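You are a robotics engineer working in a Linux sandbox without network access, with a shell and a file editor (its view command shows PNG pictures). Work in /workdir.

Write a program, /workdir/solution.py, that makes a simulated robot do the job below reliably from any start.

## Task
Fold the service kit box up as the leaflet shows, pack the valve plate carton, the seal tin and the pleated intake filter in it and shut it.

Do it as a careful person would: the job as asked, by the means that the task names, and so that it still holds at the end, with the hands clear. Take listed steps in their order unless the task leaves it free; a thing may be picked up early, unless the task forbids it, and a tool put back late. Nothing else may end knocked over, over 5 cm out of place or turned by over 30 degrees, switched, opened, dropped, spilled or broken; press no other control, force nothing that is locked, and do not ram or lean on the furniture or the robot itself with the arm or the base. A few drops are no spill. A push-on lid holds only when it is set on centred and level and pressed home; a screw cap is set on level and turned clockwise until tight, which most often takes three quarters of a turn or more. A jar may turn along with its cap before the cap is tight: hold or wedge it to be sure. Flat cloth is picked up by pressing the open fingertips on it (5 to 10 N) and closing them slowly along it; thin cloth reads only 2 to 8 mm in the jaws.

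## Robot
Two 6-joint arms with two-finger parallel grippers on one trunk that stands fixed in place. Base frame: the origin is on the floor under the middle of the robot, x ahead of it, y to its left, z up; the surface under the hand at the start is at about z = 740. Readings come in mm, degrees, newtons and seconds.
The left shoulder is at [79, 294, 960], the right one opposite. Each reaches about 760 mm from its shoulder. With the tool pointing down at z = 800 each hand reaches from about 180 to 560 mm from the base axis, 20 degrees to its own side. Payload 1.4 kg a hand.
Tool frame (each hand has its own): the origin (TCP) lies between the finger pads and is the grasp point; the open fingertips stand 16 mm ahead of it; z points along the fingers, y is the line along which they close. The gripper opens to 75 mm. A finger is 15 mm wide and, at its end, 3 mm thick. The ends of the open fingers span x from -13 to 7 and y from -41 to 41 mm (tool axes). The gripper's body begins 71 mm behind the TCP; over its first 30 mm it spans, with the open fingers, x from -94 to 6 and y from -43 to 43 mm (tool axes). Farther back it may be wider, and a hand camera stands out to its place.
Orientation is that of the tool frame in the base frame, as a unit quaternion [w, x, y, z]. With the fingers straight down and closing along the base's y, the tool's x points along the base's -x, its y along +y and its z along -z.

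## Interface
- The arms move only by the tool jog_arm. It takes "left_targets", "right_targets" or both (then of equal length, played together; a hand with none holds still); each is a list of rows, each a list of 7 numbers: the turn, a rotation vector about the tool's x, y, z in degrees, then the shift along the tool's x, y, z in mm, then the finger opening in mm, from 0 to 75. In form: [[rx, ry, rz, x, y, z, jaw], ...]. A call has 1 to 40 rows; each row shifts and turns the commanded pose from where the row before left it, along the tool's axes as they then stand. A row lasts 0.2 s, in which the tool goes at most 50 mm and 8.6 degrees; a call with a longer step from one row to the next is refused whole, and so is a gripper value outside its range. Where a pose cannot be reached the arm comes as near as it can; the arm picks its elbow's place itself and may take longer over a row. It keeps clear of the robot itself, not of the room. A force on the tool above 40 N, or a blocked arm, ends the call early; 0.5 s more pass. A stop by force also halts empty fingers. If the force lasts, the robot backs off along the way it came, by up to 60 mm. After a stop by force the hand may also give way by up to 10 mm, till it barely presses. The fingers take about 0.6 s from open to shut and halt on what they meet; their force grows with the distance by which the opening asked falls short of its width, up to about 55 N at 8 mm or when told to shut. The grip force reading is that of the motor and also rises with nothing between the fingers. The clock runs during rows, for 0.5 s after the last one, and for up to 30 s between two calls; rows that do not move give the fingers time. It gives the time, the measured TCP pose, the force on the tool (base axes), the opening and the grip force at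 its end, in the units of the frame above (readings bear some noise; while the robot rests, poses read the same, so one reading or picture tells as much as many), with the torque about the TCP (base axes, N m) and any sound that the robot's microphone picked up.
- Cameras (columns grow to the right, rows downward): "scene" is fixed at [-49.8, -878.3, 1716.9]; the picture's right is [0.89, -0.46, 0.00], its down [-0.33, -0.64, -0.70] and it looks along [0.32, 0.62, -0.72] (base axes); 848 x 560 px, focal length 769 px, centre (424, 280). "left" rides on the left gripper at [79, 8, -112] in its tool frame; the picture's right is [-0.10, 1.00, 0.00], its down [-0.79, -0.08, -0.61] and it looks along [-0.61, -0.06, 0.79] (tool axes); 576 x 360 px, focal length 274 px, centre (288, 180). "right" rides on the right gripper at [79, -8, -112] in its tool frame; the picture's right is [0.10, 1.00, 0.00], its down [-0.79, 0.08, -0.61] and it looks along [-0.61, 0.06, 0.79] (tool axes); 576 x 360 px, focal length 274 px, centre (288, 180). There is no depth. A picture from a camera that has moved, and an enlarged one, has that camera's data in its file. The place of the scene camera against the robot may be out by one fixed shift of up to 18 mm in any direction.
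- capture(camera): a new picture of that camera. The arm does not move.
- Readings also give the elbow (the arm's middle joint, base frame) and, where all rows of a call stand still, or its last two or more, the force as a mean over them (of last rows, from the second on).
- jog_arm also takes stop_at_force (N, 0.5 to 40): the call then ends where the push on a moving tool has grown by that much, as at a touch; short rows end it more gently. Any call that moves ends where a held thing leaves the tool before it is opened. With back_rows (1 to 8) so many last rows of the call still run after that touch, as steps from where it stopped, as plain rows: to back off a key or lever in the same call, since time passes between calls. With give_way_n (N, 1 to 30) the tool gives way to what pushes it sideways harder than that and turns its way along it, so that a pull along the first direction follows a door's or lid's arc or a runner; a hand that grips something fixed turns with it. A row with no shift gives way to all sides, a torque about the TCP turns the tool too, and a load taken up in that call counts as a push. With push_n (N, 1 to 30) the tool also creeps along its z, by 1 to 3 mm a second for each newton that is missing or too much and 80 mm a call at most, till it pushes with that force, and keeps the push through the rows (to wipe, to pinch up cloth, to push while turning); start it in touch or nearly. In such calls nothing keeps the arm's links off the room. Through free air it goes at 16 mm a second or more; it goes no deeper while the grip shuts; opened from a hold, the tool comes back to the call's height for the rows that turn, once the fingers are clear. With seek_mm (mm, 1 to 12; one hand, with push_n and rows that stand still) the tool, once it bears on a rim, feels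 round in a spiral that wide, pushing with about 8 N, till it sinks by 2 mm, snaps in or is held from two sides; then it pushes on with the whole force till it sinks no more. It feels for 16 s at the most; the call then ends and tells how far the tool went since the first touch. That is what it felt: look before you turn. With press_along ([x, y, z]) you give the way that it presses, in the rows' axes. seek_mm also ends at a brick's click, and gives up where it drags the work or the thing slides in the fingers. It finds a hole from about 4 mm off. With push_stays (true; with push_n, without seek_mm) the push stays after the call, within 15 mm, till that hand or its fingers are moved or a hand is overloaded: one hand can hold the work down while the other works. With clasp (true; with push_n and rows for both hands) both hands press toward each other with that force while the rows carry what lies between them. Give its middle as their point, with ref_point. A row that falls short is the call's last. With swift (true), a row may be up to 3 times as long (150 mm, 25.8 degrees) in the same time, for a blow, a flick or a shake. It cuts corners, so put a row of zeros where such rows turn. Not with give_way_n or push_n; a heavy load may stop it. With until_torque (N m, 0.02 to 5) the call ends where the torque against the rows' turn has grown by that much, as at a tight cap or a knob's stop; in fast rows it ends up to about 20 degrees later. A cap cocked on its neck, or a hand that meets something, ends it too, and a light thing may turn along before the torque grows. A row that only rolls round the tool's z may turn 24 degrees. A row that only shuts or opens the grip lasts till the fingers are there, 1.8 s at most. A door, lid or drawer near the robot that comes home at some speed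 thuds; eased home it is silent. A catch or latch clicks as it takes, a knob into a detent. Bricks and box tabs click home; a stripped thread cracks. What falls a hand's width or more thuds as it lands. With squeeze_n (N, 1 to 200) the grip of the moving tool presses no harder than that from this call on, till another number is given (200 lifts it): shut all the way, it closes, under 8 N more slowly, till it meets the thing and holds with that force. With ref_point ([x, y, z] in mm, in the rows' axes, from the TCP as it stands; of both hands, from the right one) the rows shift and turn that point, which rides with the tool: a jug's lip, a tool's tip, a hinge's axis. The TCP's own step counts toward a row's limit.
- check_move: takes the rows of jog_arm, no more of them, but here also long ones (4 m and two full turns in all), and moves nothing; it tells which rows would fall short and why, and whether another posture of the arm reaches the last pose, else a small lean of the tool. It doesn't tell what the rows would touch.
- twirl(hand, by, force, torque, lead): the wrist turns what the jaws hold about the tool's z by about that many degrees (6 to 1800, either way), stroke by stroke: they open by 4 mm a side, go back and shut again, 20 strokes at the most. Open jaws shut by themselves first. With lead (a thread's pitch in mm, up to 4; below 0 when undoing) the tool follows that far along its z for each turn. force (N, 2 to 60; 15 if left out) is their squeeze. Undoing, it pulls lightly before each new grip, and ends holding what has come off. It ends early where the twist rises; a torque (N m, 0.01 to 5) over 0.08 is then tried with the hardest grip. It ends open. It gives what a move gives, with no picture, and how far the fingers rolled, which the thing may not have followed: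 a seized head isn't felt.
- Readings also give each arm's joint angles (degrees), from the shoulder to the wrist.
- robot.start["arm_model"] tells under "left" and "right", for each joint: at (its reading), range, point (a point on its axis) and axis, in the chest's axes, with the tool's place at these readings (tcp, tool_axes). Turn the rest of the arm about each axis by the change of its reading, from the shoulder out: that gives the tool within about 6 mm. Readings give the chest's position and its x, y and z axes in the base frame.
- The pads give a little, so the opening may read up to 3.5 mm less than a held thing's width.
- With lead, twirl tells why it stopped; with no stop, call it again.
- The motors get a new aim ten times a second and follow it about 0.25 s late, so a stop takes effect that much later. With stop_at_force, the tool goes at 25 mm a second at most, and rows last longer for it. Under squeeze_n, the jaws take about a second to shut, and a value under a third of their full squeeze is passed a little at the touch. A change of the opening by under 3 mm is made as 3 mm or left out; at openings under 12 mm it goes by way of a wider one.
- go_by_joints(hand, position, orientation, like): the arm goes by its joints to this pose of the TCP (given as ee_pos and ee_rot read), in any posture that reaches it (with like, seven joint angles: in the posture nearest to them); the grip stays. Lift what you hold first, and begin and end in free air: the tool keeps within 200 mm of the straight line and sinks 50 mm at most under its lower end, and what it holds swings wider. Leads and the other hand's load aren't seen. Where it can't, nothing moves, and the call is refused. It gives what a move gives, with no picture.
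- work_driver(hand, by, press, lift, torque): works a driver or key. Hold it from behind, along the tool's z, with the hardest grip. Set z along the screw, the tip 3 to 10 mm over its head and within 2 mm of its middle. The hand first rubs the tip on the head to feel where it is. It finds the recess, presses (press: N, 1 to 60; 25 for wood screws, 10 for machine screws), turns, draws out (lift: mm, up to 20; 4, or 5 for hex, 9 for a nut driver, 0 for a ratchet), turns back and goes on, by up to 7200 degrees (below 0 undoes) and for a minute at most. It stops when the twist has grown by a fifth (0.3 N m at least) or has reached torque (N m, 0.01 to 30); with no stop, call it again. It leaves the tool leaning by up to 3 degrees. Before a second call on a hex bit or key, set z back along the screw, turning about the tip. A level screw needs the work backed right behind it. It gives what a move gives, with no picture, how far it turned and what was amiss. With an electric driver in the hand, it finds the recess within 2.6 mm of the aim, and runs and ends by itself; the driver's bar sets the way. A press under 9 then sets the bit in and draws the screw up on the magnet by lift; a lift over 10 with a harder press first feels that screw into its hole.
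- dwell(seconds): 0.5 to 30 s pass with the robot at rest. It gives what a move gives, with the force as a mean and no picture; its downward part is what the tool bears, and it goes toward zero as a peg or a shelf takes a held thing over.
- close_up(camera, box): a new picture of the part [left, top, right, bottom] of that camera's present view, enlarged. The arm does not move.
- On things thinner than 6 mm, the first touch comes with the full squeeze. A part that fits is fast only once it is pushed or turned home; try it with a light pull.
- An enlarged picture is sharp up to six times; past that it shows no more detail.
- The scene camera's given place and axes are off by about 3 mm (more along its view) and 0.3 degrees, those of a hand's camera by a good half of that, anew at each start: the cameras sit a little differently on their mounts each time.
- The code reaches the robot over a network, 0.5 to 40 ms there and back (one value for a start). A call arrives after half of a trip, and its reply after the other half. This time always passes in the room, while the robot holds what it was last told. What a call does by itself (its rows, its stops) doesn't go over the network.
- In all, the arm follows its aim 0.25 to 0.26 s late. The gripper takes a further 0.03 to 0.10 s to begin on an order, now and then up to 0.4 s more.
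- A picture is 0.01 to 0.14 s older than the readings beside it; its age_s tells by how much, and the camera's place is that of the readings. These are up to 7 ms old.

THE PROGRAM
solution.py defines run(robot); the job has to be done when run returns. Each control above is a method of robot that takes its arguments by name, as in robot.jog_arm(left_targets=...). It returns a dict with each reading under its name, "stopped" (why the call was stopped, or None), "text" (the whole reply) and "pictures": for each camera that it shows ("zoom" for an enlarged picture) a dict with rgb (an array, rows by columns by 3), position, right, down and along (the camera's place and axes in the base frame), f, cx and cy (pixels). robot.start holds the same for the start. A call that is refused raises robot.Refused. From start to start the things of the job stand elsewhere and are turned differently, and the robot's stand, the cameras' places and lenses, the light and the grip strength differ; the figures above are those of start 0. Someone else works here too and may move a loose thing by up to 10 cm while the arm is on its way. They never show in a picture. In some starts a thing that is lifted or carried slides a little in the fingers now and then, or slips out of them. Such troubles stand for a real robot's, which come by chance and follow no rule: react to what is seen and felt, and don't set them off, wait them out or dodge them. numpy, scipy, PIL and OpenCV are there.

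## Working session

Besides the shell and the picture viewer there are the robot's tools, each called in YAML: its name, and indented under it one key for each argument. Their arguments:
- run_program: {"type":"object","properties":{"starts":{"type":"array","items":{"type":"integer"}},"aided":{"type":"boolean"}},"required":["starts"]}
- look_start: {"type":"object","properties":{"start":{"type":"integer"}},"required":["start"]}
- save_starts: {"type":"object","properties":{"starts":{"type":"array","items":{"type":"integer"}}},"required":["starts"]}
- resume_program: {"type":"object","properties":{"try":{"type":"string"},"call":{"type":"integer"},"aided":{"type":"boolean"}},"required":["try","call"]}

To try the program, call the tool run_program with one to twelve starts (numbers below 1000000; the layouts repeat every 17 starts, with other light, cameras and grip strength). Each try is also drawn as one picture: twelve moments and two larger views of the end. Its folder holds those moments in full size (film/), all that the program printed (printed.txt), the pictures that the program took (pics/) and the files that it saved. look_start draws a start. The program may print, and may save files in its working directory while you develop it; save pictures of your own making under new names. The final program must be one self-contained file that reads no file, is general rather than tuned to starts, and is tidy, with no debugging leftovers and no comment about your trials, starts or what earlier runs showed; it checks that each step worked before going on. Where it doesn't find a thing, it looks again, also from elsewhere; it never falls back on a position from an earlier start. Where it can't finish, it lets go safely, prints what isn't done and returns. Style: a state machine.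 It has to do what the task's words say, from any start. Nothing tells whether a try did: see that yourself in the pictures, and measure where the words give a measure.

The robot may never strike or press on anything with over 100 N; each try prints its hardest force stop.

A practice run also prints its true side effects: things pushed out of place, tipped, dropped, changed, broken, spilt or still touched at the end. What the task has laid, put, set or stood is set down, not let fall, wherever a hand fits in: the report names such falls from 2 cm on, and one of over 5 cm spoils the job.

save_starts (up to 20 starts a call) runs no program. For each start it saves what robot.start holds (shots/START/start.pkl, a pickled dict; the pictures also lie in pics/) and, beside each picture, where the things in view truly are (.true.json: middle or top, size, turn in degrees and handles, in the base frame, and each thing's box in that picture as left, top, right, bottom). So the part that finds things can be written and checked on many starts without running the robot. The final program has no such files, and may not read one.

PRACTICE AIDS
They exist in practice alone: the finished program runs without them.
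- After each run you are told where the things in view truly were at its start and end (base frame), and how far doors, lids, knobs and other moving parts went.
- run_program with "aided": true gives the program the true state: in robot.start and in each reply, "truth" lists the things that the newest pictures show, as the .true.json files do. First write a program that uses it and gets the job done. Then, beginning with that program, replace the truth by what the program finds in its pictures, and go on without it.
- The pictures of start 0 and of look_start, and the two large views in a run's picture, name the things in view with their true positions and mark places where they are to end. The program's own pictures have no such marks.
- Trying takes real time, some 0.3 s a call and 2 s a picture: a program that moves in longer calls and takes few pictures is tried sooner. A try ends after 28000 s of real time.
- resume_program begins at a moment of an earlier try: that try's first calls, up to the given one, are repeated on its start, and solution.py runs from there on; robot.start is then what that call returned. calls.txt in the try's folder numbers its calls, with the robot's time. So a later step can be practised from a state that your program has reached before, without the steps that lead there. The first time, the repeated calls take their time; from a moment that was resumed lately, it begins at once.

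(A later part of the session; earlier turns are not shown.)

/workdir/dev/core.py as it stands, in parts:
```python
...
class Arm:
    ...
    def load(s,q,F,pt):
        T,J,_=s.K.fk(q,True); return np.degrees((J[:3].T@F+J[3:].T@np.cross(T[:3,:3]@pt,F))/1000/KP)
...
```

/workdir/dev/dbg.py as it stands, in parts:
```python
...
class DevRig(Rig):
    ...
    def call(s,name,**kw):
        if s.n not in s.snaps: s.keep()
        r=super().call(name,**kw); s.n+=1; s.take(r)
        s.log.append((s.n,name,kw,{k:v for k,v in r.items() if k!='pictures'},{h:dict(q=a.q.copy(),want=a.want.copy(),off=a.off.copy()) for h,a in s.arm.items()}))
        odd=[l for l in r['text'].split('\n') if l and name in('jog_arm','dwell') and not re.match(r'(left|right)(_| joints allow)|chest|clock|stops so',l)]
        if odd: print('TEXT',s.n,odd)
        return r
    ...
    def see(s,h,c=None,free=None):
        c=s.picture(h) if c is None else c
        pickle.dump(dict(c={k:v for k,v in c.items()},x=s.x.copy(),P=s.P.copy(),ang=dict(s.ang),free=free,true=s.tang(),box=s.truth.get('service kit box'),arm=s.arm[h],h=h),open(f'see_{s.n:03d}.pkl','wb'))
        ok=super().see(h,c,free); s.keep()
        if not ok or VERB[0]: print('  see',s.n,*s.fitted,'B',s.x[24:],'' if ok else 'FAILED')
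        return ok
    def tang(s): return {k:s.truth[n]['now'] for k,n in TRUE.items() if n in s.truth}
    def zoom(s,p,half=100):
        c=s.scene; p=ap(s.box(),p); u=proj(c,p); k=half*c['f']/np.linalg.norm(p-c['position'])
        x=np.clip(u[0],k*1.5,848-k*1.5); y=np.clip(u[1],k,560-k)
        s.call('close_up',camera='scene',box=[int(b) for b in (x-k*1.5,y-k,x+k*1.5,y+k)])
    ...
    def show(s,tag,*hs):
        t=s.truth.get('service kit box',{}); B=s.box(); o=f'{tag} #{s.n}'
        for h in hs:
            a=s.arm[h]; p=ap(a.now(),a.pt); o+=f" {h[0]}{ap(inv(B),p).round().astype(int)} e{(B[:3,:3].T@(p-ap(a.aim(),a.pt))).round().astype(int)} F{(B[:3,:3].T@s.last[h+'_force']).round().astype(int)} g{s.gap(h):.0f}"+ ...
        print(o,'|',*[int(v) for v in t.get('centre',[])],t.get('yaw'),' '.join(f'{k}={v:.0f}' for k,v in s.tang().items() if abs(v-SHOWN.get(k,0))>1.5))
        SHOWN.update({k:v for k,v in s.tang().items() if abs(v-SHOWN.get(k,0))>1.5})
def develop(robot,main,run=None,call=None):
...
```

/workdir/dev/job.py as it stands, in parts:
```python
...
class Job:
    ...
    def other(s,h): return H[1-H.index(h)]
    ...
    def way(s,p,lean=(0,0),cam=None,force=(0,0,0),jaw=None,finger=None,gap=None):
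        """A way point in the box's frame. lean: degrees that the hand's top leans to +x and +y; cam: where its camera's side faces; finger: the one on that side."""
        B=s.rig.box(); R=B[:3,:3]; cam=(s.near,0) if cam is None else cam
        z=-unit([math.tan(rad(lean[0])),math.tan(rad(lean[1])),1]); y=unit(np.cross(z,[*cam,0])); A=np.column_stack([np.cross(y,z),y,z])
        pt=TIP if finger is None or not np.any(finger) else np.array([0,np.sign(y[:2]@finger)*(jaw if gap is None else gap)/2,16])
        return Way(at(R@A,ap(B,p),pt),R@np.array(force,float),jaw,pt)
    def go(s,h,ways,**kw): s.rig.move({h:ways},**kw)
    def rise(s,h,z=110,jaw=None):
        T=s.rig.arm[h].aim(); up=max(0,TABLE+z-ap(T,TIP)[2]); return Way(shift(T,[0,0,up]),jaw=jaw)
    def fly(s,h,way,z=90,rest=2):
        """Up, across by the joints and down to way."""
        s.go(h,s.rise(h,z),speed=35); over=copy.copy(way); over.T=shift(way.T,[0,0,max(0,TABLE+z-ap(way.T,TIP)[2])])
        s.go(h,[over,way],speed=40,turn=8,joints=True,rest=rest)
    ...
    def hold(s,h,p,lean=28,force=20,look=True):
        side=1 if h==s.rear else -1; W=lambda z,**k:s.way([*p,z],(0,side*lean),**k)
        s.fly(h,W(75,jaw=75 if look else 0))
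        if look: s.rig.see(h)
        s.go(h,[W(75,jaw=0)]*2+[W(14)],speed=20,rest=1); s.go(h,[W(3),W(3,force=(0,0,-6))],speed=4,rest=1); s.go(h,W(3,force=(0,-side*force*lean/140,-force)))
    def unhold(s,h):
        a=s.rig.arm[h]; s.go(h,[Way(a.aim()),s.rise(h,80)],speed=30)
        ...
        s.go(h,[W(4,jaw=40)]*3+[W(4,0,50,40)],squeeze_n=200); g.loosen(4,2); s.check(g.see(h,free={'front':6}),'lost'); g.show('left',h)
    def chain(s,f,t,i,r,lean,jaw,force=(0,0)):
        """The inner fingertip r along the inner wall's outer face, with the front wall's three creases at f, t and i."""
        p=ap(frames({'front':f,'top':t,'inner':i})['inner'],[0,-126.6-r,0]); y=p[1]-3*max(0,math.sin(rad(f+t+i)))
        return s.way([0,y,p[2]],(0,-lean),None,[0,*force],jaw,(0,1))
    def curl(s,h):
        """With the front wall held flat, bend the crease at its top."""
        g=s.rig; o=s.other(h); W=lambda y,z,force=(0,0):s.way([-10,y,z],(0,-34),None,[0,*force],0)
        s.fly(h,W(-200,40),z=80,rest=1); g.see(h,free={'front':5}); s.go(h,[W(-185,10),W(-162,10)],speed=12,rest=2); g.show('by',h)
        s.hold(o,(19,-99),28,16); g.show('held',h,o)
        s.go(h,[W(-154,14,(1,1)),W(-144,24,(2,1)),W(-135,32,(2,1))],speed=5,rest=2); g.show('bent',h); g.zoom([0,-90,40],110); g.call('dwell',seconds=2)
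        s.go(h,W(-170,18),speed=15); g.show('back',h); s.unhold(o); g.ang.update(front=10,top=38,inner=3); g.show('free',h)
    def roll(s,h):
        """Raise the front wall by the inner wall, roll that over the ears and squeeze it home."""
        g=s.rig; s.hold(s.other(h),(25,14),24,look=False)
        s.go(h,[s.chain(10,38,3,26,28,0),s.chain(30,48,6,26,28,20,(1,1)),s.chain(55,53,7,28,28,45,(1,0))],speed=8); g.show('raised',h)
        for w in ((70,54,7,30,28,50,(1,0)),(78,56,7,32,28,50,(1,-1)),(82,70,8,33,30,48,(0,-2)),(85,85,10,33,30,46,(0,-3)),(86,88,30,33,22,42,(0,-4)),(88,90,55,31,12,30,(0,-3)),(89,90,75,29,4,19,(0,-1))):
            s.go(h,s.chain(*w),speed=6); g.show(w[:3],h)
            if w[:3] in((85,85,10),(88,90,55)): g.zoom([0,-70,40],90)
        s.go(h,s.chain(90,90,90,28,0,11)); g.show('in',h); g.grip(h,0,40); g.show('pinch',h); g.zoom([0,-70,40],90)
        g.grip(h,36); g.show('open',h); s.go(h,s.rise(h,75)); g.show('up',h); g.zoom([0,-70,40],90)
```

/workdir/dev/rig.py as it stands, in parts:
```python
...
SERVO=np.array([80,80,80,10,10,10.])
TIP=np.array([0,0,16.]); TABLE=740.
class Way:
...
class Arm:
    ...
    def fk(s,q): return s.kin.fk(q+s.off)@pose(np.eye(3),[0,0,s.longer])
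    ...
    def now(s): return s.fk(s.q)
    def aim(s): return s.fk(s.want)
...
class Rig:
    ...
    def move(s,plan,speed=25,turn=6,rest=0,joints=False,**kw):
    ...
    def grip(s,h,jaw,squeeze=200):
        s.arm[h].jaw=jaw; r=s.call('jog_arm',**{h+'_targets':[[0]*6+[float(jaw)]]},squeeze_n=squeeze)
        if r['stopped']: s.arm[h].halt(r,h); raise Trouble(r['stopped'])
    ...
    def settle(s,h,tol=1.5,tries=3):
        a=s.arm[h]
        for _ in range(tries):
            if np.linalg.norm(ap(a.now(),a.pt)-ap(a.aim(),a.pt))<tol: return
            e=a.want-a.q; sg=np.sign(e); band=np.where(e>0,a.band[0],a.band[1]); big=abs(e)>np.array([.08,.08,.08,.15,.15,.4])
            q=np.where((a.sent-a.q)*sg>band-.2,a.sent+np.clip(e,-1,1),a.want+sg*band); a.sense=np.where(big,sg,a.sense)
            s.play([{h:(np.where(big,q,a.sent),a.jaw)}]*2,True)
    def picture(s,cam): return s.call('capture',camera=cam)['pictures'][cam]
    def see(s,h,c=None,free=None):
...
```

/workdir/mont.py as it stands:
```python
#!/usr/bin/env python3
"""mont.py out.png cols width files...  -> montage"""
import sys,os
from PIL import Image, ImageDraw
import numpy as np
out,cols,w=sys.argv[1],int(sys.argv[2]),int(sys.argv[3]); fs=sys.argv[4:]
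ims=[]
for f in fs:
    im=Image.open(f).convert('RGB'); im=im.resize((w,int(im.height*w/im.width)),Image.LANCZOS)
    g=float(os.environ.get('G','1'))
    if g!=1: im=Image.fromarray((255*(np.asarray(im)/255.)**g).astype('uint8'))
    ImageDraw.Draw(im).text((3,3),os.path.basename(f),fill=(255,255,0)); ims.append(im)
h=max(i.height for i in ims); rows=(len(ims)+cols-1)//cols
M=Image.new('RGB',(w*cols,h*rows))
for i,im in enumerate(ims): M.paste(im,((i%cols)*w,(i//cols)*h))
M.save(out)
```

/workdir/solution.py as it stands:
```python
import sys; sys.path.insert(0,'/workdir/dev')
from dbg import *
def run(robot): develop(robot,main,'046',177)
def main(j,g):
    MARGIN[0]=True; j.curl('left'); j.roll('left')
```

resume_program:
  try: "046_start6"
  call: 177
  aided: true

```text
start 6: the program ran to its end; ended at 330 s after 63 calls; force stops 0; side effects: kit box is still touched; kit box inner is still touched; picture: runs/049_start6/film.png
truly, at the start (base frame, mm): service kit box middle [384.0, -87.0, 741.0], turned 168.0 degrees; valve plate carton middle [414.0, -471.0, 749.0], turned 103.0 degrees; service kit box inside top [383.0, -89.0, 743.0], turned 168.0 degrees; seal tin middle [338.0, 272.0, 750.0], turned 96.0 degrees; pleated intake filter middle [457.0, 211.0, 751.0], turned 125.0 degrees; service kit box lid middle [345.0, -270.0, 741.0], turned to 0.0 degrees (shut 90.0, open 0.0); service kit box back wall middle [364.0, -181.0, 741.0], turned to -0.0 degrees (shut 90.0, open 0.0); service kit box right front ear middle [295.0, 31.0, 741.0], turned to -0.0 degrees (shut 90.0, open 0.0); service kit box right lid wing middle [247.0, -252.0, 741.0], turned to 0.0 degrees (shut 90.0, open 0.0); service kit box right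 back ear middle [256.0, -158.0, 741.0], turned to 0.0 degrees (shut 90.0, open 0.0); service kit box inner wall middle [414.0, 60.0, 741.0], turned to 0.0 degrees (shut 90.0, open 0.0); service kit box wall top middle [409.0, 33.0, 741.0], turned to -0.0 degrees (shut 90.0, open 0.0); service kit box lid flap middle [328.0, -354.0, 741.0], turned to 0.0 degrees (shut 90.0, open 0.0); service kit box left lid wing middle [443.0, -293.0, 741.0], turned to 0.0 degrees (shut 90.0, open 0.0); service kit box front wall middle [403.0, 7.0, 741.0], turned to -0.0 degrees (shut 90.0, open 0.0); service kit box left back ear middle [472.0, -203.0, 741.0], turned to 0.0 degrees (shut 90.0, open 0.0)
truly, at the end (base frame, mm): service kit box middle [370.0, -38.0, 741.0], turned 177.0 degrees; valve plate carton middle [414.0, -471.0, 749.0], turned 103.0 degrees; service kit box inside top [370.0, -40.0, 743.0], turned 177.0 degrees; seal tin middle [338.0, 272.0, 750.0], turned 96.0 degrees; pleated intake filter middle [457.0, 211.0, 751.0], turned 125.0 degrees; service kit box inner wall middle [373.0, 16.0, 812.0], turned to 3.1 degrees (shut 90.0, open 0.0); service kit box wall top middle [374.0, 34.0, 792.0], turned to 44.8 degrees (shut 90.0, open 0.0); service kit box front wall middle [374.0, 35.0, 766.0], turned to 86.3 degrees (shut 90.0, open 0.0); service kit box right side middle [279.0, -33.0, 765.0], turned to 79.8 degrees (shut 90.0, open 0.0); service kit box right back ear middle [302.0, -109.0, 770.0], turned to 77.7 degrees (shut 90.0, open 0.0); service kit box left front ear middle [435.0, 27.0, 770.0], turned to 90.0 degrees (shut 90.0, open 0.0); service kit box back wall middle [365.0, -134.0, 741.0], turned to 0.1 degrees (shut 90.0, open 0.0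); service kit box right front ear middle [312.0, 33.0, 770.0], turned to 90.8 degrees (shut 90.0, open 0.0); service kit box left back ear middle [430.0, -115.0, 769.0], turned to 76.9 degrees (shut 90.0, open 0.0); service kit box left side middle [460.0, -42.0, 765.0], turned to 81.6 degrees (shut 90.0, open 0.0); service kit box lid middle [361.0, -224.0, 742.0], turned to 0.0 degrees (shut 90.0, open 0.0)
truly, parts that move: service kit box lid turns from 90 (shut) to 0 (open) degrees: 0 at the start, -0.1 to 0.2 on the way, 0 at the end; service kit box back wall turns from 90 (shut) to 0 (open) degrees: -0 at the start, -0.9 to 0.1 on the way, 0.1 at the end; service kit box right front ear turns from 90 (shut) to 0 (open) degrees: -0 at the start, -0 to 119.7 on the way, 90.8 at the end; service kit box right lid wing turns from 90 (shut) to 0 (open) degrees: 0 at the start, 0 to 0.2 on the way, 0.2 at the end; service kit box right back ear turns from 90 (shut) to 0 (open) degrees: 0 at the start, 0 to 77.7 on the way, 77.7 at the end; service kit box inner wall turns from 90 (shut) to 0 (open) degrees: 0 at the start, 0 to 14.2 on the way, 3.1 at the end; service kit box wall top turns from 90 (shut) to 0 (open) degrees: -0 at the start, -0 to 70 on the way, 44.8 at the end; service kit box lid flap turns from 90 (shut) to 0 (open) degrees: 0 at the start, 0 to 0 on the way, 0 at the end
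by #181 l[  -8 -163   10] e[ 2 -1  0] F[-1 -1  4] g0 | 371 -37 742 177.0 front=18 side+=79 side-=80 fear+=80 fear-=78 bear+=78 bear-=77
held #187 l[  -8 -166    6] e[ 2 -4 -4] F[ 0 -1  1] g0 r[  23 -103    0] e[ 4 -4 -3] F[ 1  2 17] g0 | 371 -37 749 177.0 front=6 top=9 inner=8
bent #191 l[  -8 -152   30] e[  2 -17  -2] F[ 0 -9 -2] g0 | 371 -37 749 177.0 top=32 inner=14
back #195 l[  -8 -171   16] e[ 2 -1 -2] F[1 1 3] g0 | 371 -37 749 177.0 top=15 inner=1
free #197 l[  -8 -171   17] e[ 2 -1 -1] F[2 1 3] g0 | 370 -38 742 177.0 front=13
raised #204 l[ -6 -95  76] e[-6 -6  2] F[-1 -3 -2] g45 | 370 -38 741 177.0 front=56 top=28 inner=8 fear-=80
(70, 54, 7) #206 l[ -5 -72  78] e[-5 -4  2] F[ 7 -4  3] g50 | 370 -38 741 177.0 front=77 top=25 inner=6 side+=76 side-=77 fear+=86 fear-=86
(78, 56, 7) #208 l[ -1 -59  74] e[-1 -4 -1] F[ 6 -6  2] g50 | 370 -38 741 177.0 front=89 top=23 fear+=91 fear-=91
(82, 70, 8) #211 l[ -1 -49  69] e[-1 -7  4] F[-2 -4  7] g47 | 370 -38 741 177.0 front=94 top=30 fear+=106 fear-=107
(85, 85, 10) #214 l[ -1 -42  59] e[-1 -6  7] F[ 4 -6  9] g47 | 370 -38 741 177.0 top=52 inner=10 fear+=116 fear-=115
(86, 88, 30) #218 l[  0 -41  58] e[ 0 -4 20] F[ 6 -8 14] g42 | 370 -38 741 177.0 front=96 top=55 fear+=119 fear-=117
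(88, 90, 55) #221 l[  0 -42  57] e[ 0  5 31] F[ 5 -7 16] g30 | 370 -38 741 177.0 top=57
(89, 90, 75) #225 l[  0 -43  56] e[ 0 13 34] F[ 5 -5 13] g19 | 370 -38 741 177.0 top=60 side+=78 side-=79 fear-=119
in #228 l[  0 -44  56] e[ 0 19 34] F[ 7 -5 12] g11 | 370 -38 741 177.0 front=94 top=64 side+=80
pinch #231 l[ -1 -41  55] e[-1 22 34] F[ 3 -1 13] g0 | 370 -38 741 177.0 front=91 top=70 side+=82 side-=82 fear+=117 fear-=117
open #235 l[  0 -56  54] e[ 0  8 32] F[-1  0 13] g36 | 370 -38 741 177.0 
up #238 l[  0 -72  74] e[ 0 -3 -1] F[ 0 -1 -3] g36 | 370 -38 741 177.0 front=87 top=45 inner=3 side+=80 fear+=91 fear-=91
```

```bash
cd /workdir
python - <<'E'
s=open('dev/rig.py').read()
s=s.replace("    def picture(s,cam)","""    def miss(s,h):
        \"\"\"How far the working point is from its aim; the readings run ahead of a loaded fingertip.\"\"\"
        a=s.arm[h]; return ap(a.aim(),a.pt)-ap(a.now(),a.pt)+SAG*a.force
    def track(s,h,way,limit=12,tries=1,tol=2,speed=6):
        \"\"\"Go to way under an unknown load: what the point fell short by is added to the push.\"\"\"
        a=s.arm[h]
        for i in range(tries):
            T,J,_=a.kin.fk(a.want+a.off,True); J=J[:3]+np.cross(J[3:].T,T[:3,:3]@a.pt).T; e=s.miss(h)
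            if i and np.linalg.norm(e)<tol: return
            force=a.force+.7*np.linalg.solve(J/SERVO@J.T/1000,e)+(0 if i else way.force)
            s.move({h:Way(way.T,force*min(1,limit/(np.linalg.norm(force)+1e-6)),way.jaw,way.pt)},speed=speed,turn=5)
    def picture(s,cam)""").replace("TABLE=740.","TABLE=740.; SAG=.6")
open('dev/rig.py','w').write(s)
s=open('dev/dbg.py').read()
s=s.replace("""e{(B[:3,:3].T@(p-ap(a.aim(),a.pt))).round().astype(int)} F{(B[:3,:3].T@s.last[h+'_force']).round().astype(int)}""","""e{(B[:3,:3].T@(p-ap(a.aim(),a.pt))).round().astype(int)} ff{(B[:3,:3].T@a.force).round().astype(int)}""")
open('dev/dbg.py','w').write(s)
s=open('dev/job.py').read()
j=s.index("    def chain(s")
s=s[:j]+'''    def curl(s,h):
        """With the front wall held flat, bend the crease at its top."""
        g=s.rig; o=s.other(h); W=lambda y,z,force=(0,0),lean=34:s.way([-10,y,z],(0,-lean),None,[0,*force],0)
        s.fly(h,W(-200,40),z=80,rest=1); g.see(h,free={'front':5}); s.go(h,[W(-185,10),W(-162,10)],speed=12,rest=2); g.show('by',h)
        s.hold(o,(19,-99),28,16)
        s.go(h,[W(-154,14,(2,1)),W(-144,24,(4,2)),W(-132,33,(5,1))],speed=5); g.show('bent',h)
        for y,z in ((-120,37),(-110,35),(-104,32)): g.track(h,W(y,z,lean=38),9); g.show('bent',h)
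        g.zoom([0,-90,40],110); g.call('dwell',seconds=3)
        s.go(h,[W(-140,34),W(-165,25)],speed=15); g.show('back',h); s.unhold(o); g.ang.update(front=12,top=60,inner=3); g.show('free',h)
    def span(s,outer,inner,lead,force=(0,0)):
        """The open hand with its two fingertips at these (y, z); the load is on the leading one (-1 outer, 1 inner)."""
        d=np.subtract(inner,outer); return s.way([8,*(inner if lead>0 else outer)],(0,-math.degrees(math.atan2(d[1],d[0]))),None,[0,*force],min(75,np.linalg.norm(d)),(0,lead))
    def roll(s,h):
        """Raise the front wall with the outer finger, turn the inner wall down with the other and squeeze it home."""
        g=s.rig; s.hold(s.other(h),(25,14),24,look=False)
        W=lambda y,z,force=(0,0),lean=30:s.way([8,y,z],(0,-lean),None,[0,*force],75,(0,-1))
        s.go(h,[s.rise(h,85),W(-140,70)],speed=25); g.see(h,free={'front':5,'top':10}); s.go(h,W(-134,4),speed=15,rest=2); g.settle(h); g.show('by',h)
        s.go(h,[W(-121,4),W(-119,5,(2,1)),W(-115,12,(3,2)),W(-107,22,(3,2))],speed=5); g.show('up',h)
        for y,z,lean in ((-96,30,32),(-86,35,36),(-80,37,42)): g.track(h,W(y,z,lean=lean)); g.show('up',h)
        g.track(h,W(-77,38,lean=45),tries=3); g.show('upright',h); g.zoom([0,-70,40],90)
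        for o,i,f in (((-77,38),(-30,80),(6,0)),((-77,38),(-30,64),(4,-2)),((-76,36),(-29,50),(2,-6)),((-76,30),(-33,35),(1,-7)),((-75,24),(-42,24),(0,-5)),((-74,22),(-53,22),(0,-3))):
            s.go(h,s.span(o,i,1,f),speed=5); g.show(i,h)
            if i in((-29,50),(-42,24)): g.zoom([0,-70,40],90)
        g.grip(h,0,40); g.show('pinch',h); g.zoom([0,-70,40],90)
        g.grip(h,40); g.show('open',h); s.go(h,s.rise(h,100)); g.show('up',h); g.zoom([0,-70,40],90)
'''
open('dev/job.py','w').write(s)
E
sed -i 's/MARGIN\[0\]=True; //' solution.py; python dev/dry.py 6
```

```text
dry time 53 calls 223
```

resume_program:
  try: "046_start6"
  call: 177
  aided: true

```text
start 6: the program ran to its end; ended at 339 s after 47 calls; force stops 0; side effects: kit box is still touched; picture: runs/050_start6/film.png
truly, at the start (base frame, mm): service kit box middle [384.0, -87.0, 741.0], turned 168.0 degrees; valve plate carton middle [414.0, -471.0, 749.0], turned 103.0 degrees; service kit box inside top [383.0, -89.0, 743.0], turned 168.0 degrees; seal tin middle [338.0, 272.0, 750.0], turned 96.0 degrees; pleated intake filter middle [457.0, 211.0, 751.0], turned 125.0 degrees; service kit box lid middle [345.0, -270.0, 741.0], turned to 0.0 degrees (shut 90.0, open 0.0); service kit box back wall middle [364.0, -181.0, 741.0], turned to -0.0 degrees (shut 90.0, open 0.0); service kit box right front ear middle [295.0, 31.0, 741.0], turned to -0.0 degrees (shut 90.0, open 0.0); service kit box right lid wing middle [247.0, -252.0, 741.0], turned to 0.0 degrees (shut 90.0, open 0.0); service kit box right back ear middle [256.0, -158.0, 741.0], turned to 0.0 degrees (shut 90.0, open 0.0); service kit box inner wall middle [414.0, 60.0, 741.0],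 turned to 0.0 degrees (shut 90.0, open 0.0); service kit box wall top middle [409.0, 33.0, 741.0], turned to -0.0 degrees (shut 90.0, open 0.0); service kit box lid flap middle [328.0, -354.0, 741.0], turned to 0.0 degrees (shut 90.0, open 0.0); service kit box left lid wing middle [443.0, -293.0, 741.0], turned to 0.0 degrees (shut 90.0, open 0.0); service kit box front wall middle [403.0, 7.0, 741.0], turned to -0.0 degrees (shut 90.0, open 0.0); service kit box left back ear middle [472.0, -203.0, 741.0], turned to 0.0 degrees (shut 90.0, open 0.0)
truly, at the end (base frame, mm): service kit box middle [371.0, -37.0, 741.0], turned 177.0 degrees; valve plate carton middle [414.0, -471.0, 749.0], turned 103.0 degrees; service kit box inside top [371.0, -39.0, 743.0], turned 177.0 degrees; seal tin middle [338.0, 272.0, 750.0], turned 96.0 degrees; pleated intake filter middle [457.0, 211.0, 751.0], turned 125.0 degrees; service kit box inner wall middle [375.0, 43.0, 799.0], turned to 32.8 degrees (shut 90.0, open 0.0); service kit box right side middle [279.0, -33.0, 765.0], turned to 78.5 degrees (shut 90.0, open 0.0); service kit box right back ear middle [302.0, -108.0, 770.0], turned to 77.7 degrees (shut 90.0, open 0.0); service kit box wall top middle [376.0, 64.0, 782.0], turned to 61.1 degrees (shut 90.0, open 0.0); service kit box back wall middle [366.0, -133.0, 741.0], turned to 0.1 degrees (shut 90.0, open 0.0); service kit box right front ear middle [311.0, 39.0, 771.0], turned to 79.7 degrees (shut 90.0, open 0.0); service kit box front wall middle [375.0, 50.0, 760.0], turned to 50.0 degrees (shut 90.0, open 0.0); service kit box left back ear middle [432.0, -115.0, 770.0], turned to 76.9 degrees (shut 90.0, open 0.0); service kit box left front ear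 middle [437.0, 33.0, 770.0], turned to 79.1 degrees (shut 90.0, open 0.0); service kit box left side middle [461.0, -42.0, 765.0], turned to 80.1 degrees (shut 90.0, open 0.0); service kit box lid middle [361.0, -223.0, 742.0], turned to -0.0 degrees (shut 90.0, open 0.0)
truly, parts that move: service kit box lid turns from 90 (shut) to 0 (open) degrees: 0 at the start, 0 to 0 on the way, -0 at the end; service kit box back wall turns from 90 (shut) to 0 (open) degrees: -0 at the start, -0.9 to 0.1 on the way, 0.1 at the end; service kit box right front ear turns from 90 (shut) to 0 (open) degrees: -0 at the start, -0 to 108.1 on the way, 79.7 at the end; service kit box right lid wing turns from 90 (shut) to 0 (open) degrees: 0 at the start, 0 to 0.2 on the way, 0.2 at the end; service kit box right back ear turns from 90 (shut) to 0 (open) degrees: 0 at the start, 0 to 77.7 on the way, 77.7 at the end; service kit box inner wall turns from 90 (shut) to 0 (open) degrees: 0 at the start, 0 to 69.7 on the way, 32.8 at the end; service kit box wall top turns from 90 (shut) to 0 (open) degrees: -0 at the start, -0 to 107.1 on the way, 61.1 at the end; service kit box lid flap turns from 90 (shut) to 0 (open) degrees: 0 at the start, 0 to 0 on the way, 0 at the end
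by #181 l[  -8 -163   10] e[ 2 -1  0] ff[0 0 0] g0 | 371 -37 742 177.0 front=18 side+=79 side-=80 fear+=80 fear-=78 bear+=78 bear-=77
bent #188 l[  -9 -131   39] e[1 1 6] ff[0 5 1] g0 | 371 -37 749 177.0 front=6 top=60 inner=12
bent #189 l[  -9 -117   41] e[1 3 4] ff[ 0  6 -1] g0 | 371 -37 749 177.0 top=81
bent #190 l[ -10 -101   37] e[0 9 2] ff[-1  7 -2] g0 | 371 -37 749 177.0 top=105 inner=10
bent #191 l[  -9 -101   37] e[1 3 5] ff[-1  7 -3] g0 | 371 -37 749 177.0 
back #194 l[ -11 -164   26] e[-1  1  1] ff[0 0 0] g0 | 371 -37 749 177.0 top=60 inner=1
free #195 l[ -10 -165   25] e[0 0 0] ff[0 0 0] g0 | 371 -38 742 177.0 front=13
by #203 l[   8 -134    4] e[0 0 0] ff[0 0 0] g75 | 371 -37 741 177.0 
up #204 l[   3 -107   25] e[-5  0  3] ff[0 3 2] g75 | 371 -37 741 177.0 front=32
up #205 l[   3 -102   30] e[-5 -6  0] ff[0 4 1] g75 | 371 -37 741 177.0 front=40
up #206 l[  5 -88  36] e[-3 -2  1] ff[1 5 1] g75 | 371 -37 741 177.0 front=58 side-=78 fear-=81
up #207 l[  6 -75  39] e[-2  5  2] ff[1 6 0] g75 | 371 -37 741 177.0 front=78 side+=76 side-=77 fear+=87 fear-=87
upright #210 l[  6 -71  40] e[-2  6  2] ff[ 2  7 -2] g75 | 371 -38 741 177.0 front=84 top=56 fear+=95 fear-=94
(-30, 80) #212 l[  9 -23  88] e[1 7 8] ff[0 6 0] g64 | 371 -38 741 177.0 front=90 top=53 fear+=101 fear-=101
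(-30, 64) #213 l[  9 -21  73] e[1 9 9] ff[ 0  4 -2] g54 | 371 -38 741 177.0 front=93 top=59 side+=79 side-=79 fear+=108 fear-=108
(-29, 50) #214 l[  8 -25  47] e[ 0  4 -3] ff[ 0  2 -6] g49 | 371 -37 741 177.0 front=89 top=88 inner=8 side+=90 side-=90 fear+=102 fear-=101
(-33, 35) #216 l[  8 -29  34] e[ 0  4 -1] ff[ 0  1 -7] g43 | 371 -37 741 177.0 top=96 inner=17 side+=92 fear+=95 fear-=92
(-42, 24) #217 l[  7 -40  22] e[-1  2 -2] ff[ 0  0 -5] g33 | 371 -37 741 177.0 inner=40 fear+=91 fear-=90
(-53, 22) #219 l[  5 -53  23] e[-3  0  1] ff[ 0  0 -3] g20 | 371 -37 741 177.0 inner=60
pinch #220 l[  6 -52  23] e[-2  1  1] ff[ 0  0 -3] g18 | 371 -37 741 177.0 top=91 inner=70 side+=89
open #222 l[  5 -52  22] e[-3  1  0] ff[ 0  0 -3] g40 | 371 -37 741 177.0 front=88 top=87 inner=56
up #223 l[  3 -64 101] e[-5  0  1] ff[0 0 0] g40 | 371 -37 741 177.0 front=50 top=61 inner=33 side+=79 side-=80 fear+=80 fear-=79
```

```bash
cd /workdir && python mont.py v/a.png 3 620 runs/050_start6/pics/*zoom.png
```

```text
(no output)
```

View /workdir/v/a.png

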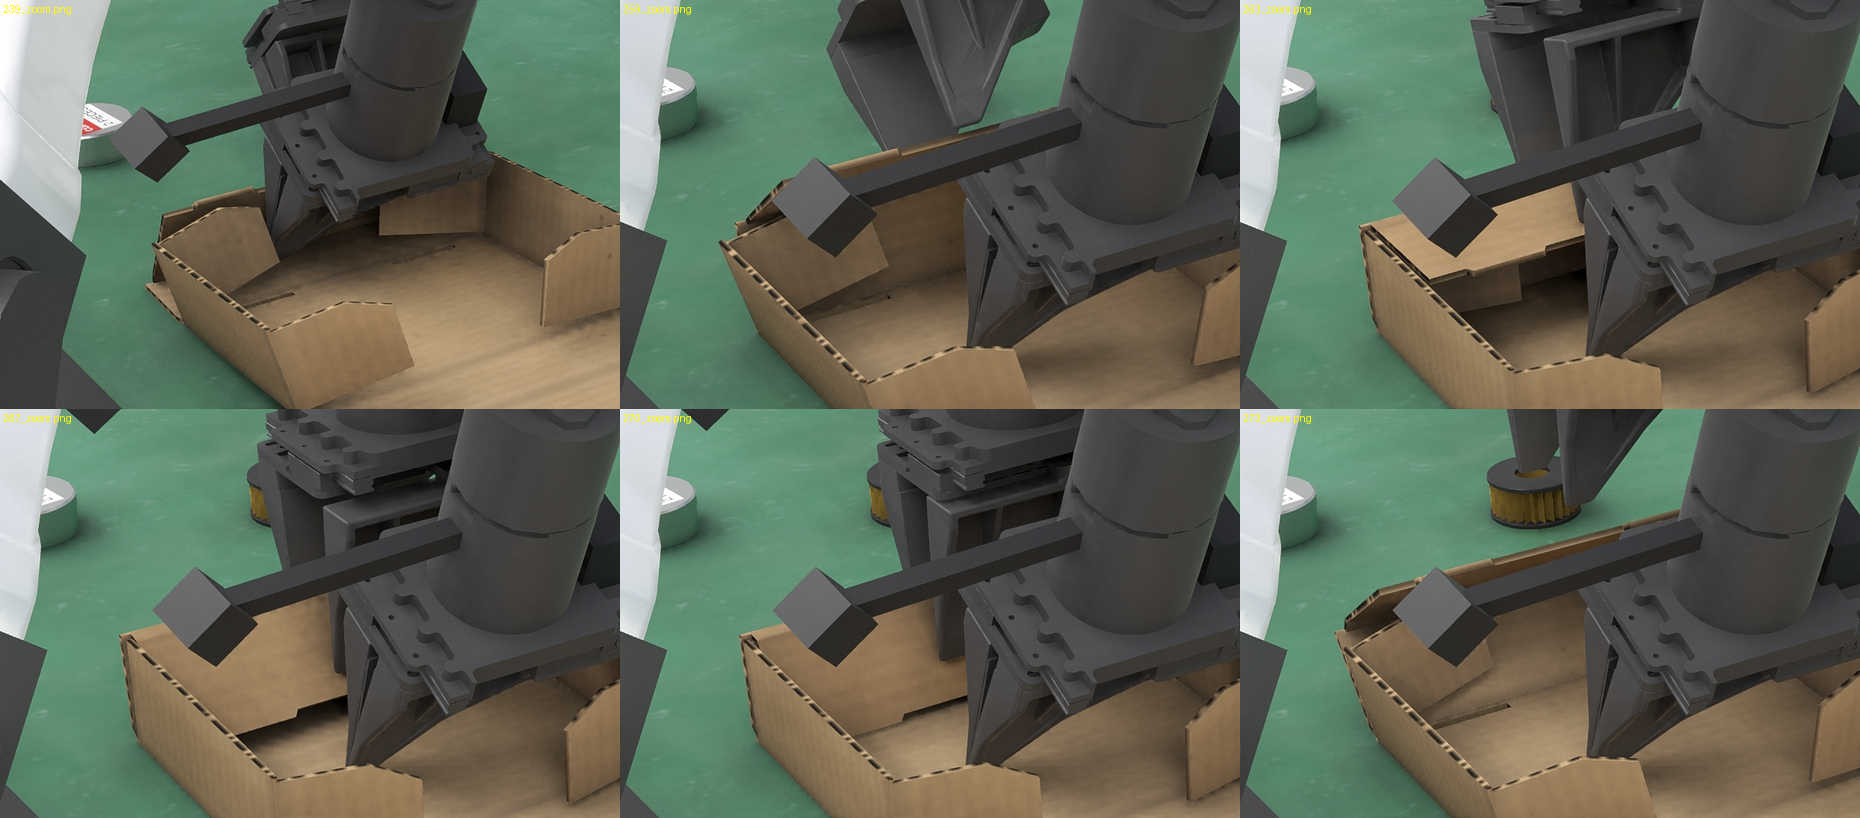

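```bash
cd /workdir
cat > solution.py <<'E'
import sys; sys.path.insert(0,'/workdir/dev')
from dbg import *
def run(robot): develop(robot,main,'050',219)
def main(j,g):
    h='left'; W=lambda lean,z=20:j.way([8,-68,z],(0,-lean))
    g.grip(h,0,25); g.show('pinch',h)
    for lean in (5,10,15,8,0,-4,0):
        j.go(h,W(lean),turn=2.5,rest=1); g.show(lean,h); print(g.last['left_finger_force'],g.last['left_finger_gap'],g.tang()['inner'],g.tang()['top'],g.tang()['front'])
    g.grip(h,0,50); g.show('pinch',h); g.zoom([0,-70,40],90)
    g.grip(h,40); g.show('open',h); j.go(h,j.rise(h,100)); g.show('up',h); g.zoom([0,-70,40],90)
E
python dev/dry.py 6
```

```text
0 55 0.0 -0.0 -0.0
0 55 0.0 -0.0 -0.0
0 55 0.0 -0.0 -0.0
0 55 0.0 -0.0 -0.0
0 55 0.0 -0.0 -0.0
0 55 0.0 -0.0 -0.0
0 55 0.0 -0.0 -0.0
dry time 12 calls 232
```

resume_program:
  try: "050_start6"
  call: 219
  aided: true

```text
start 6: the program ran to its end; ended at 351 s after 13 calls; force stops 0; side effects: kit box is still touched; picture: runs/051_start6/film.png
truly, at the start (base frame, mm): service kit box middle [384.0, -87.0, 741.0], turned 168.0 degrees; valve plate carton middle [414.0, -471.0, 749.0], turned 103.0 degrees; service kit box inside top [383.0, -89.0, 743.0], turned 168.0 degrees; seal tin middle [338.0, 272.0, 750.0], turned 96.0 degrees; pleated intake filter middle [457.0, 211.0, 751.0], turned 125.0 degrees; service kit box lid middle [345.0, -270.0, 741.0], turned to 0.0 degrees (shut 90.0, open 0.0); service kit box back wall middle [364.0, -181.0, 741.0], turned to -0.0 degrees (shut 90.0, open 0.0); service kit box right front ear middle [295.0, 31.0, 741.0], turned to -0.0 degrees (shut 90.0, open 0.0); service kit box right lid wing middle [247.0, -252.0, 741.0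], turned to 0.0 degrees (shut 90.0, open 0.0); service kit box right back ear middle [256.0, -158.0, 741.0], turned to 0.0 degrees (shut 90.0, open 0.0); service kit box inner wall middle [414.0, 60.0, 741.0], turned to 0.0 degrees (shut 90.0, open 0.0); service kit box wall top middle [409.0, 33.0, 741.0], turned to -0.0 degrees (shut 90.0, open 0.0); service kit box lid flap middle [328.0, -354.0, 741.0], turned to 0.0 degrees (shut 90.0, open 0.0); service kit box left lid wing middle [443.0, -293.0, 741.0], turned to 0.0 degrees (shut 90.0, open 0.0); service kit box front wall middle [403.0, 7.0, 741.0], turned to -0.0 degrees (shut 90.0, open 0.0); service kit box left back ear middle [472.0, -203.0, 741.0], turned to 0.0 degrees (shut 90.0, open 0.0)
truly, at the end (base frame, mm): service kit box middle [371.0, -37.0, 741.0], turned 177.0 degrees; valve plate carton middle [414.0, -471.0, 749.0], turned 103.0 degrees; service kit box inside top [371.0, -39.0, 743.0], turned 177.0 degrees; seal tin middle [338.0, 272.0, 750.0], turned 96.0 degrees; pleated intake filter middle [457.0, 211.0, 751.0], turned 125.0 degrees; service kit box inner wall middle [375.0, 41.0, 795.0], turned to 43.5 degrees (shut 90.0, open 0.0); service kit box right side middle [280.0, -33.0, 765.0], turned to 79.0 degrees (shut 90.0, open 0.0); service kit box right back ear middle [302.0, -108.0, 770.0], turned to 77.7 degrees (shut 90.0, open 0.0); service kit box wall top middle [376.0, 64.0, 782.0], turned to 60.9 degrees (shut 90.0, open 0.0); service kit box back wall middle [366.0, -133.0, 741.0], turned to 0.1 degrees (shut 90.0, open 0.0); service kit box right front ear middle [312.0, 39.0, 771.0], turned to 80.2 degrees (shut 90.0, open 0.0); service kit box front wall middle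 [375.0, 50.0, 760.0], turned to 50.4 degrees (shut 90.0, open 0.0); service kit box left back ear middle [432.0, -115.0, 770.0], turned to 76.9 degrees (shut 90.0, open 0.0); service kit box left front ear middle [437.0, 33.0, 770.0], turned to 79.2 degrees (shut 90.0, open 0.0); service kit box left side middle [461.0, -42.0, 765.0], turned to 80.1 degrees (shut 90.0, open 0.0); service kit box lid middle [361.0, -223.0, 742.0], turned to -0.0 degrees (shut 90.0, open 0.0)
truly, parts that move: service kit box lid turns from 90 (shut) to 0 (open) degrees: 0 at the start, 0 to 0 on the way, -0 at the end; service kit box back wall turns from 90 (shut) to 0 (open) degrees: -0 at the start, -0.9 to 0.1 on the way, 0.1 at the end; service kit box right front ear turns from 90 (shut) to 0 (open) degrees: -0 at the start, -0 to 108.1 on the way, 80.2 at the end; service kit box right lid wing turns from 90 (shut) to 0 (open) degrees: 0 at the start, 0 to 0.2 on the way, 0.2 at the end; service kit box right back ear turns from 90 (shut) to 0 (open) degrees: 0 at the start, 0 to 77.7 on the way, 77.7 at the end; service kit box inner wall turns from 90 (shut) to 0 (open) degrees: 0 at the start, 0 to 83.7 on the way, 43.5 at the end; service kit box wall top turns from 90 (shut) to 0 (open) degrees: -0 at the start, -0 to 107.1 on the way, 60.9 at the end; service kit box lid flap turns from 90 (shut) to 0 (open) degrees: 0 at the start, 0 to 0 on the way, 0 at the end
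pinch #220 l[  5 -53  23] e[-3  0  1] ff[ 0  0 -3] g20 | 371 -37 741 177.0 front=89 top=96 inner=62 side+=90 side-=90 fear+=90 fear-=90 bear+=78 bear-=77
5 #221 l[  5 -63  24] e[-3  5  4] ff[0 0 0] g18 | 371 -37 741 177.0 inner=64
22.3 18.0 64.4 95.2 88.7
10 #222 l[  5 -63  25] e[-3  5  5] ff[0 0 0] g17 | 371 -37 741 177.0 top=95
21.9 17.4 65.0 94.7 88.7
15 #223 l[  5 -64  25] e[-3  4  5] ff[0 0 0] g17 | 371 -37 741 177.0 
20.8 17.1 65.6 94.3 88.7
8 #224 l[  7 -63  25] e[-1  5  5] ff[0 0 0] g17 | 371 -37 741 177.0 
21.2 16.8 65.8 94.2 88.7
0 #225 l[  8 -64  27] e[0 4 7] ff[0 0 0] g17 | 371 -37 741 177.0 
21.1 16.8 65.9 94.1 88.7
-4 #226 l[  8 -63  27] e[0 5 7] ff[0 0 0] g17 | 371 -37 741 177.0 top=89 inner=71
23.4 17.1 71.1 89.1 90.2
0 #227 l[  6 -65  28] e[-2  3  8] ff[0 0 0] g16 | 371 -37 741 177.0 top=87 inner=77 side+=89
21.7 15.6 76.6 86.8 88.6
pinch #228 l[  6 -65  28] e[-2  3  8] ff[0 0 0] g14 | 371 -37 741 177.0 top=81 inner=84
open #230 l[  5 -64  28] e[-3  4  8] ff[0 0 0] g40 | 371 -37 741 177.0 front=87 inner=60 side-=88
up #231 l[  5 -65 102] e[-3  3  2] ff[0 0 0] g40 | 371 -37 741 177.0 front=50 top=61 inner=44 side+=79 side-=80 fear+=80 fear-=79
```

```bash
cd /workdir && cat > solution.py <<'E'
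import sys; sys.path.insert(0,'/workdir/dev')
from dbg import *
def run(robot): develop(robot,main,'050',217)
def main(j,g):
    h='left'; W=lambda lean,z=7,y=-68,**k:j.way([8,y,z],(0,-lean),**k)
    def sh(t): g.show(t,h); print('   ',g.last['left_finger_force'],g.last['left_finger_gap'],[g.tang()[k] for k in('front','top','inner')])
    j.go(h,[W(0,22,-60,jaw=27,force=(0,0,-4)),W(0,6,-60,jaw=27,force=(0,0,-7))],speed=4,rest=1); sh('down')
    j.go(h,W(0,6,-62)); g.grip(h,0,30); sh('pinch'); g.grip(h,0,200); sh('pinch')
    for lean in (-5,3,0):
        j.go(h,W(lean),turn=2.5,rest=1); sh(lean)
    g.zoom([0,-70,40],90)
    g.grip(h,40); sh('open'); j.go(h,j.rise(h,100)); sh('up'); g.zoom([0,-70,40],90)
E
python dev/dry.py 6 | tail -1
```

```text
dry time 10 calls 228
```

resume_program:
  try: "050_start6"
  call: 217
  aided: true

```text
start 6: the program ran to its end; ended at 346 s after 11 calls; force stops 0; side effects: kit box is still touched; picture: runs/052_start6/film.png
truly, at the start (base frame, mm): service kit box middle [384.0, -87.0, 741.0], turned 168.0 degrees; valve plate carton middle [414.0, -471.0, 749.0], turned 103.0 degrees; service kit box inside top [383.0, -89.0, 743.0], turned 168.0 degrees; seal tin middle [338.0, 272.0, 750.0], turned 96.0 degrees; pleated intake filter middle [457.0, 211.0, 751.0], turned 125.0 degrees; service kit box lid middle [345.0, -270.0, 741.0], turned to 0.0 degrees (shut 90.0, open 0.0); service kit box back wall middle [364.0, -181.0, 741.0], turned to -0.0 degrees (shut 90.0, open 0.0); service kit box right front ear middle [295.0, 31.0, 741.0], turned to -0.0 degrees (shut 90.0, open 0.0); service kit box right lid wing middle [247.0, -252.0, 741.0], turned to 0.0 degrees (shut 90.0, open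 0.0); service kit box right back ear middle [256.0, -158.0, 741.0], turned to 0.0 degrees (shut 90.0, open 0.0); service kit box inner wall middle [414.0, 60.0, 741.0], turned to 0.0 degrees (shut 90.0, open 0.0); service kit box wall top middle [409.0, 33.0, 741.0], turned to -0.0 degrees (shut 90.0, open 0.0); service kit box lid flap middle [328.0, -354.0, 741.0], turned to 0.0 degrees (shut 90.0, open 0.0); service kit box left lid wing middle [443.0, -293.0, 741.0], turned to 0.0 degrees (shut 90.0, open 0.0); service kit box front wall middle [403.0, 7.0, 741.0], turned to -0.0 degrees (shut 90.0, open 0.0); service kit box left back ear middle [472.0, -203.0, 741.0], turned to 0.0 degrees (shut 90.0, open 0.0)
truly, at the end (base frame, mm): service kit box middle [371.0, -37.0, 741.0], turned 177.0 degrees; valve plate carton middle [414.0, -471.0, 749.0], turned 103.0 degrees; service kit box inside top [371.0, -39.0, 743.0], turned 177.0 degrees; seal tin middle [338.0, 272.0, 750.0], turned 96.0 degrees; pleated intake filter middle [457.0, 211.0, 751.0], turned 125.0 degrees; service kit box wall top middle [374.0, 31.0, 790.0], turned to 79.3 degrees (shut 90.0, open 0.0); service kit box right side middle [284.0, -33.0, 766.0], turned to 88.6 degrees (shut 90.0, open 0.0); service kit box right back ear middle [306.0, -108.0, 766.0], turned to 77.7 degrees (shut 90.0, open 0.0); service kit box inner wall middle [374.0, 27.0, 767.0], turned to 99.7 degrees (shut 90.0, open 0.0); service kit box back wall middle [366.0, -133.0, 741.0], turned to 0.1 degrees (shut 90.0, open 0.0); service kit box front wall middle [374.0, 35.0, 766.0], turned to 89.5 degrees (shut 90.0, open 0.0); service kit box right front ear middle [316.0, 34.0, 766.0], turned to 89.6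 degrees (shut 90.0, open 0.0); service kit box left back ear middle [428.0, -114.0, 766.0], turned to 76.9 degrees (shut 90.0, open 0.0); service kit box left front ear middle [432.0, 28.0, 766.0], turned to 89.6 degrees (shut 90.0, open 0.0); service kit box left side middle [458.0, -42.0, 766.0], turned to 88.6 degrees (shut 90.0, open 0.0); service kit box lid middle [361.0, -223.0, 742.0], turned to -0.1 degrees (shut 90.0, open 0.0)
truly, parts that move: service kit box lid turns from 90 (shut) to 0 (open) degrees: 0 at the start, -0.1 to 0 on the way, -0.1 at the end; service kit box back wall turns from 90 (shut) to 0 (open) degrees: -0 at the start, -0.9 to 0.2 on the way, 0.1 at the end; service kit box right front ear turns from 90 (shut) to 0 (open) degrees: -0 at the start, -0 to 108.1 on the way, 89.6 at the end; service kit box right lid wing turns from 90 (shut) to 0 (open) degrees: 0 at the start, 0 to 0.2 on the way, 0.2 at the end; service kit box right back ear turns from 90 (shut) to 0 (open) degrees: 0 at the start, 0 to 77.7 on the way, 77.7 at the end; service kit box inner wall turns from 90 (shut) to 0 (open) degrees: 0 at the start, 0 to 108.5 on the way, 99.7 at the end; service kit box wall top turns from 90 (shut) to 0 (open) degrees: -0 at the start, -0 to 107.1 on the way, 79.3 at the end; service kit box lid flap turns from 90 (shut) to 0 (open) degrees: 0 at the start, 0 to 0 on the way, 0 at the end
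down #218 l[  6 -59   1] e[-2  1 -5] ff[ 0  0 -7] g27 | 371 -37 741 177.0 front=89 top=98 inner=60 side+=91 side-=90 fear+=90 fear-=90 bear+=78 bear-=77
    0.6 27.3 [89.4, 97.6, 59.5]
pinch #220 l[  6 -61   3] e[-2  1 -3] ff[0 0 0] g21 | 371 -37 741 177.0 top=84 inner=81 side+=89
    19.5 21.0 [88.6, 83.7, 81.2]
pinch #221 l[  7 -66   4] e[-1 -4 -2] ff[0 0 0] g8 | 371 -37 741 177.0 top=72 inner=108 side-=88
    44.0 8.4 [90.2, 71.8, 108.5]
-5 #222 l[  8 -68   3] e[ 0  0 -4] ff[0 0 0] g9 | 371 -37 741 177.0 
    46.5 9.0 [90.5, 72.7, 107.5]
3 #223 l[  5 -68   4] e[-3  0 -3] ff[0 0 0] g9 | 371 -37 741 177.0 
    45.0 8.7 [89.8, 72.0, 108.3]
0 #224 l[  8 -68   3] e[ 0  0 -4] ff[0 0 0] g8 | 371 -37 741 177.0 
    43.8 8.4 [89.9, 73.0, 107.3]
open #226 l[  8 -68   7] e[0 0 0] ff[0 0 0] g40 | 371 -37 741 177.0 top=78 inner=101
    0.1 40.5 [89.5, 78.0, 100.9]
up #227 l[  3 -66 100] e[-5  2  0] ff[0 0 0] g40 | 371 -37 741 177.0 
    0.1 40.5 [89.5, 79.3, 99.7]
```

```bash
cd /workdir && python - <<'E'
import pickle
L=pickle.load(open('runs/052_start6/log.pkl','rb'))
print([k for k in L[3][3]])
for n,name,kw,r,a in L:
    if name=='jog_arm' and n in(221,226): print(n,r['text'][:1500]); print({k:v for k,v in r.items() if 'sound' in k})
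E
grep -il "click" runs/*/calls.txt runs/*/printed.txt; python mont.py v/a.png 2 800 runs/052_start6/pics/*zoom.png; ls runs/052_start6/pics
```

```text
['stopped', 'text', 'clock', 'left_ee_pos', 'left_ee_rot', 'left_force', 'left_mean force', 'left_torque', 'left_finger_gap', 'left_finger_force', 'left_joint angles', 'left_elbow', 'right_ee_pos', 'right_ee_rot', 'right_force', 'right_mean force', 'right_torque', 'right_finger_gap', 'right_finger_force', 'right_joint angles', 'right_elbow', "left joints allow a turn about the tool's z of", 'chest position', 'chest axes', 'truth']
221 clock: 339.8
left_ee_pos: [368.6, 22.5, 761.6]
left_ee_rot: [0.002, 0.003, 1.0, -0.02]
left_force: [6.5, -3.0, -0.4]
left_mean force: [5.31, -3.27, -0.14]
left_torque: [-0.13, 0.07, -0.01]
left_finger_gap: 8.4
left_finger_force: 44.0
left_joint angles: [37.6, 50.4, 0.0, 83.4, 44.5, 88.4, 37.4]
left_elbow: [236.9, 164.2, 1128.0]
right_ee_pos: [343.5, -47.6, 754.0]
right_ee_rot: [0.016, -0.033, 0.975, 0.221]
right_force: [0.3, -1.3, 20.6]
right_mean force: [-0.17, -1.85, 20.69]
right_torque: [0.01, -0.01, -0.01]
right_finger_gap: 0.0
right_finger_force: 42.2
right_joint angles: [29.4, 39.0, 0.0, 112.8, 14.1, 68.3, 28.2]
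right_elbow: [221.9, -208.9, 1164.9]
left joints allow a turn about the tool's z of: [40.0, -80.0]
chest position: [-0.2, -0.0, 959.9]
chest axes: [[1.0, 0.0, 0.0003], [0.0, 1.0, 0.0], [-0.0003, 0.0, 1.0]]
{}
226 clock: 344.6
left_ee_pos: [367.6, 24.1, 764.6]
left_ee_rot: [0.001, 0.002, 1.0, -0.023]
left_force: [-5.1, 4.1, 1.0]
left_mean force: [-6.31, 4.95, 0.5]
left_torque: [-0.05, -0.01, -0.06]
left_finger_gap: 40.5
left_finger_force: 0.1
left_joint angles: [37.4, 49.7, 0.0, 83.9, 44.6, 88.0, 37.2]
left_elbow: [235.9, 164.9, 1130.8]
right_ee_pos: [343.6, -47.6, 754.0]
right_ee_rot: [0.016, -0.033, 0.974, 0.222]
right_force: [-0.7, -2.4, 21.1]
right_mean force: [-0.38, -2.16, 20.67]
right_torque: [-0.03, 0.03, -0.06]
right_finger_gap: 0.0
right_finger_force: 41.7
right_joint angles: [29.3, 39.0, 0.0, 112.8, 14.1, 68.2, 28.2]
right_elbow: [221.9, -208.9, 1164.9]
left joints allow a turn about the tool's z of: [40.0, -80.0]
chest position: [-0.2, -0.0, 959.9]
chest axes: [[1.0, 0.0, 0.0003], [0.0, 1.0, 0.0], [-0.0003, 0.0, 1.0]]
{}
275_zoom.json
275_zoom.png
278_zoom.json
278_zoom.png
```

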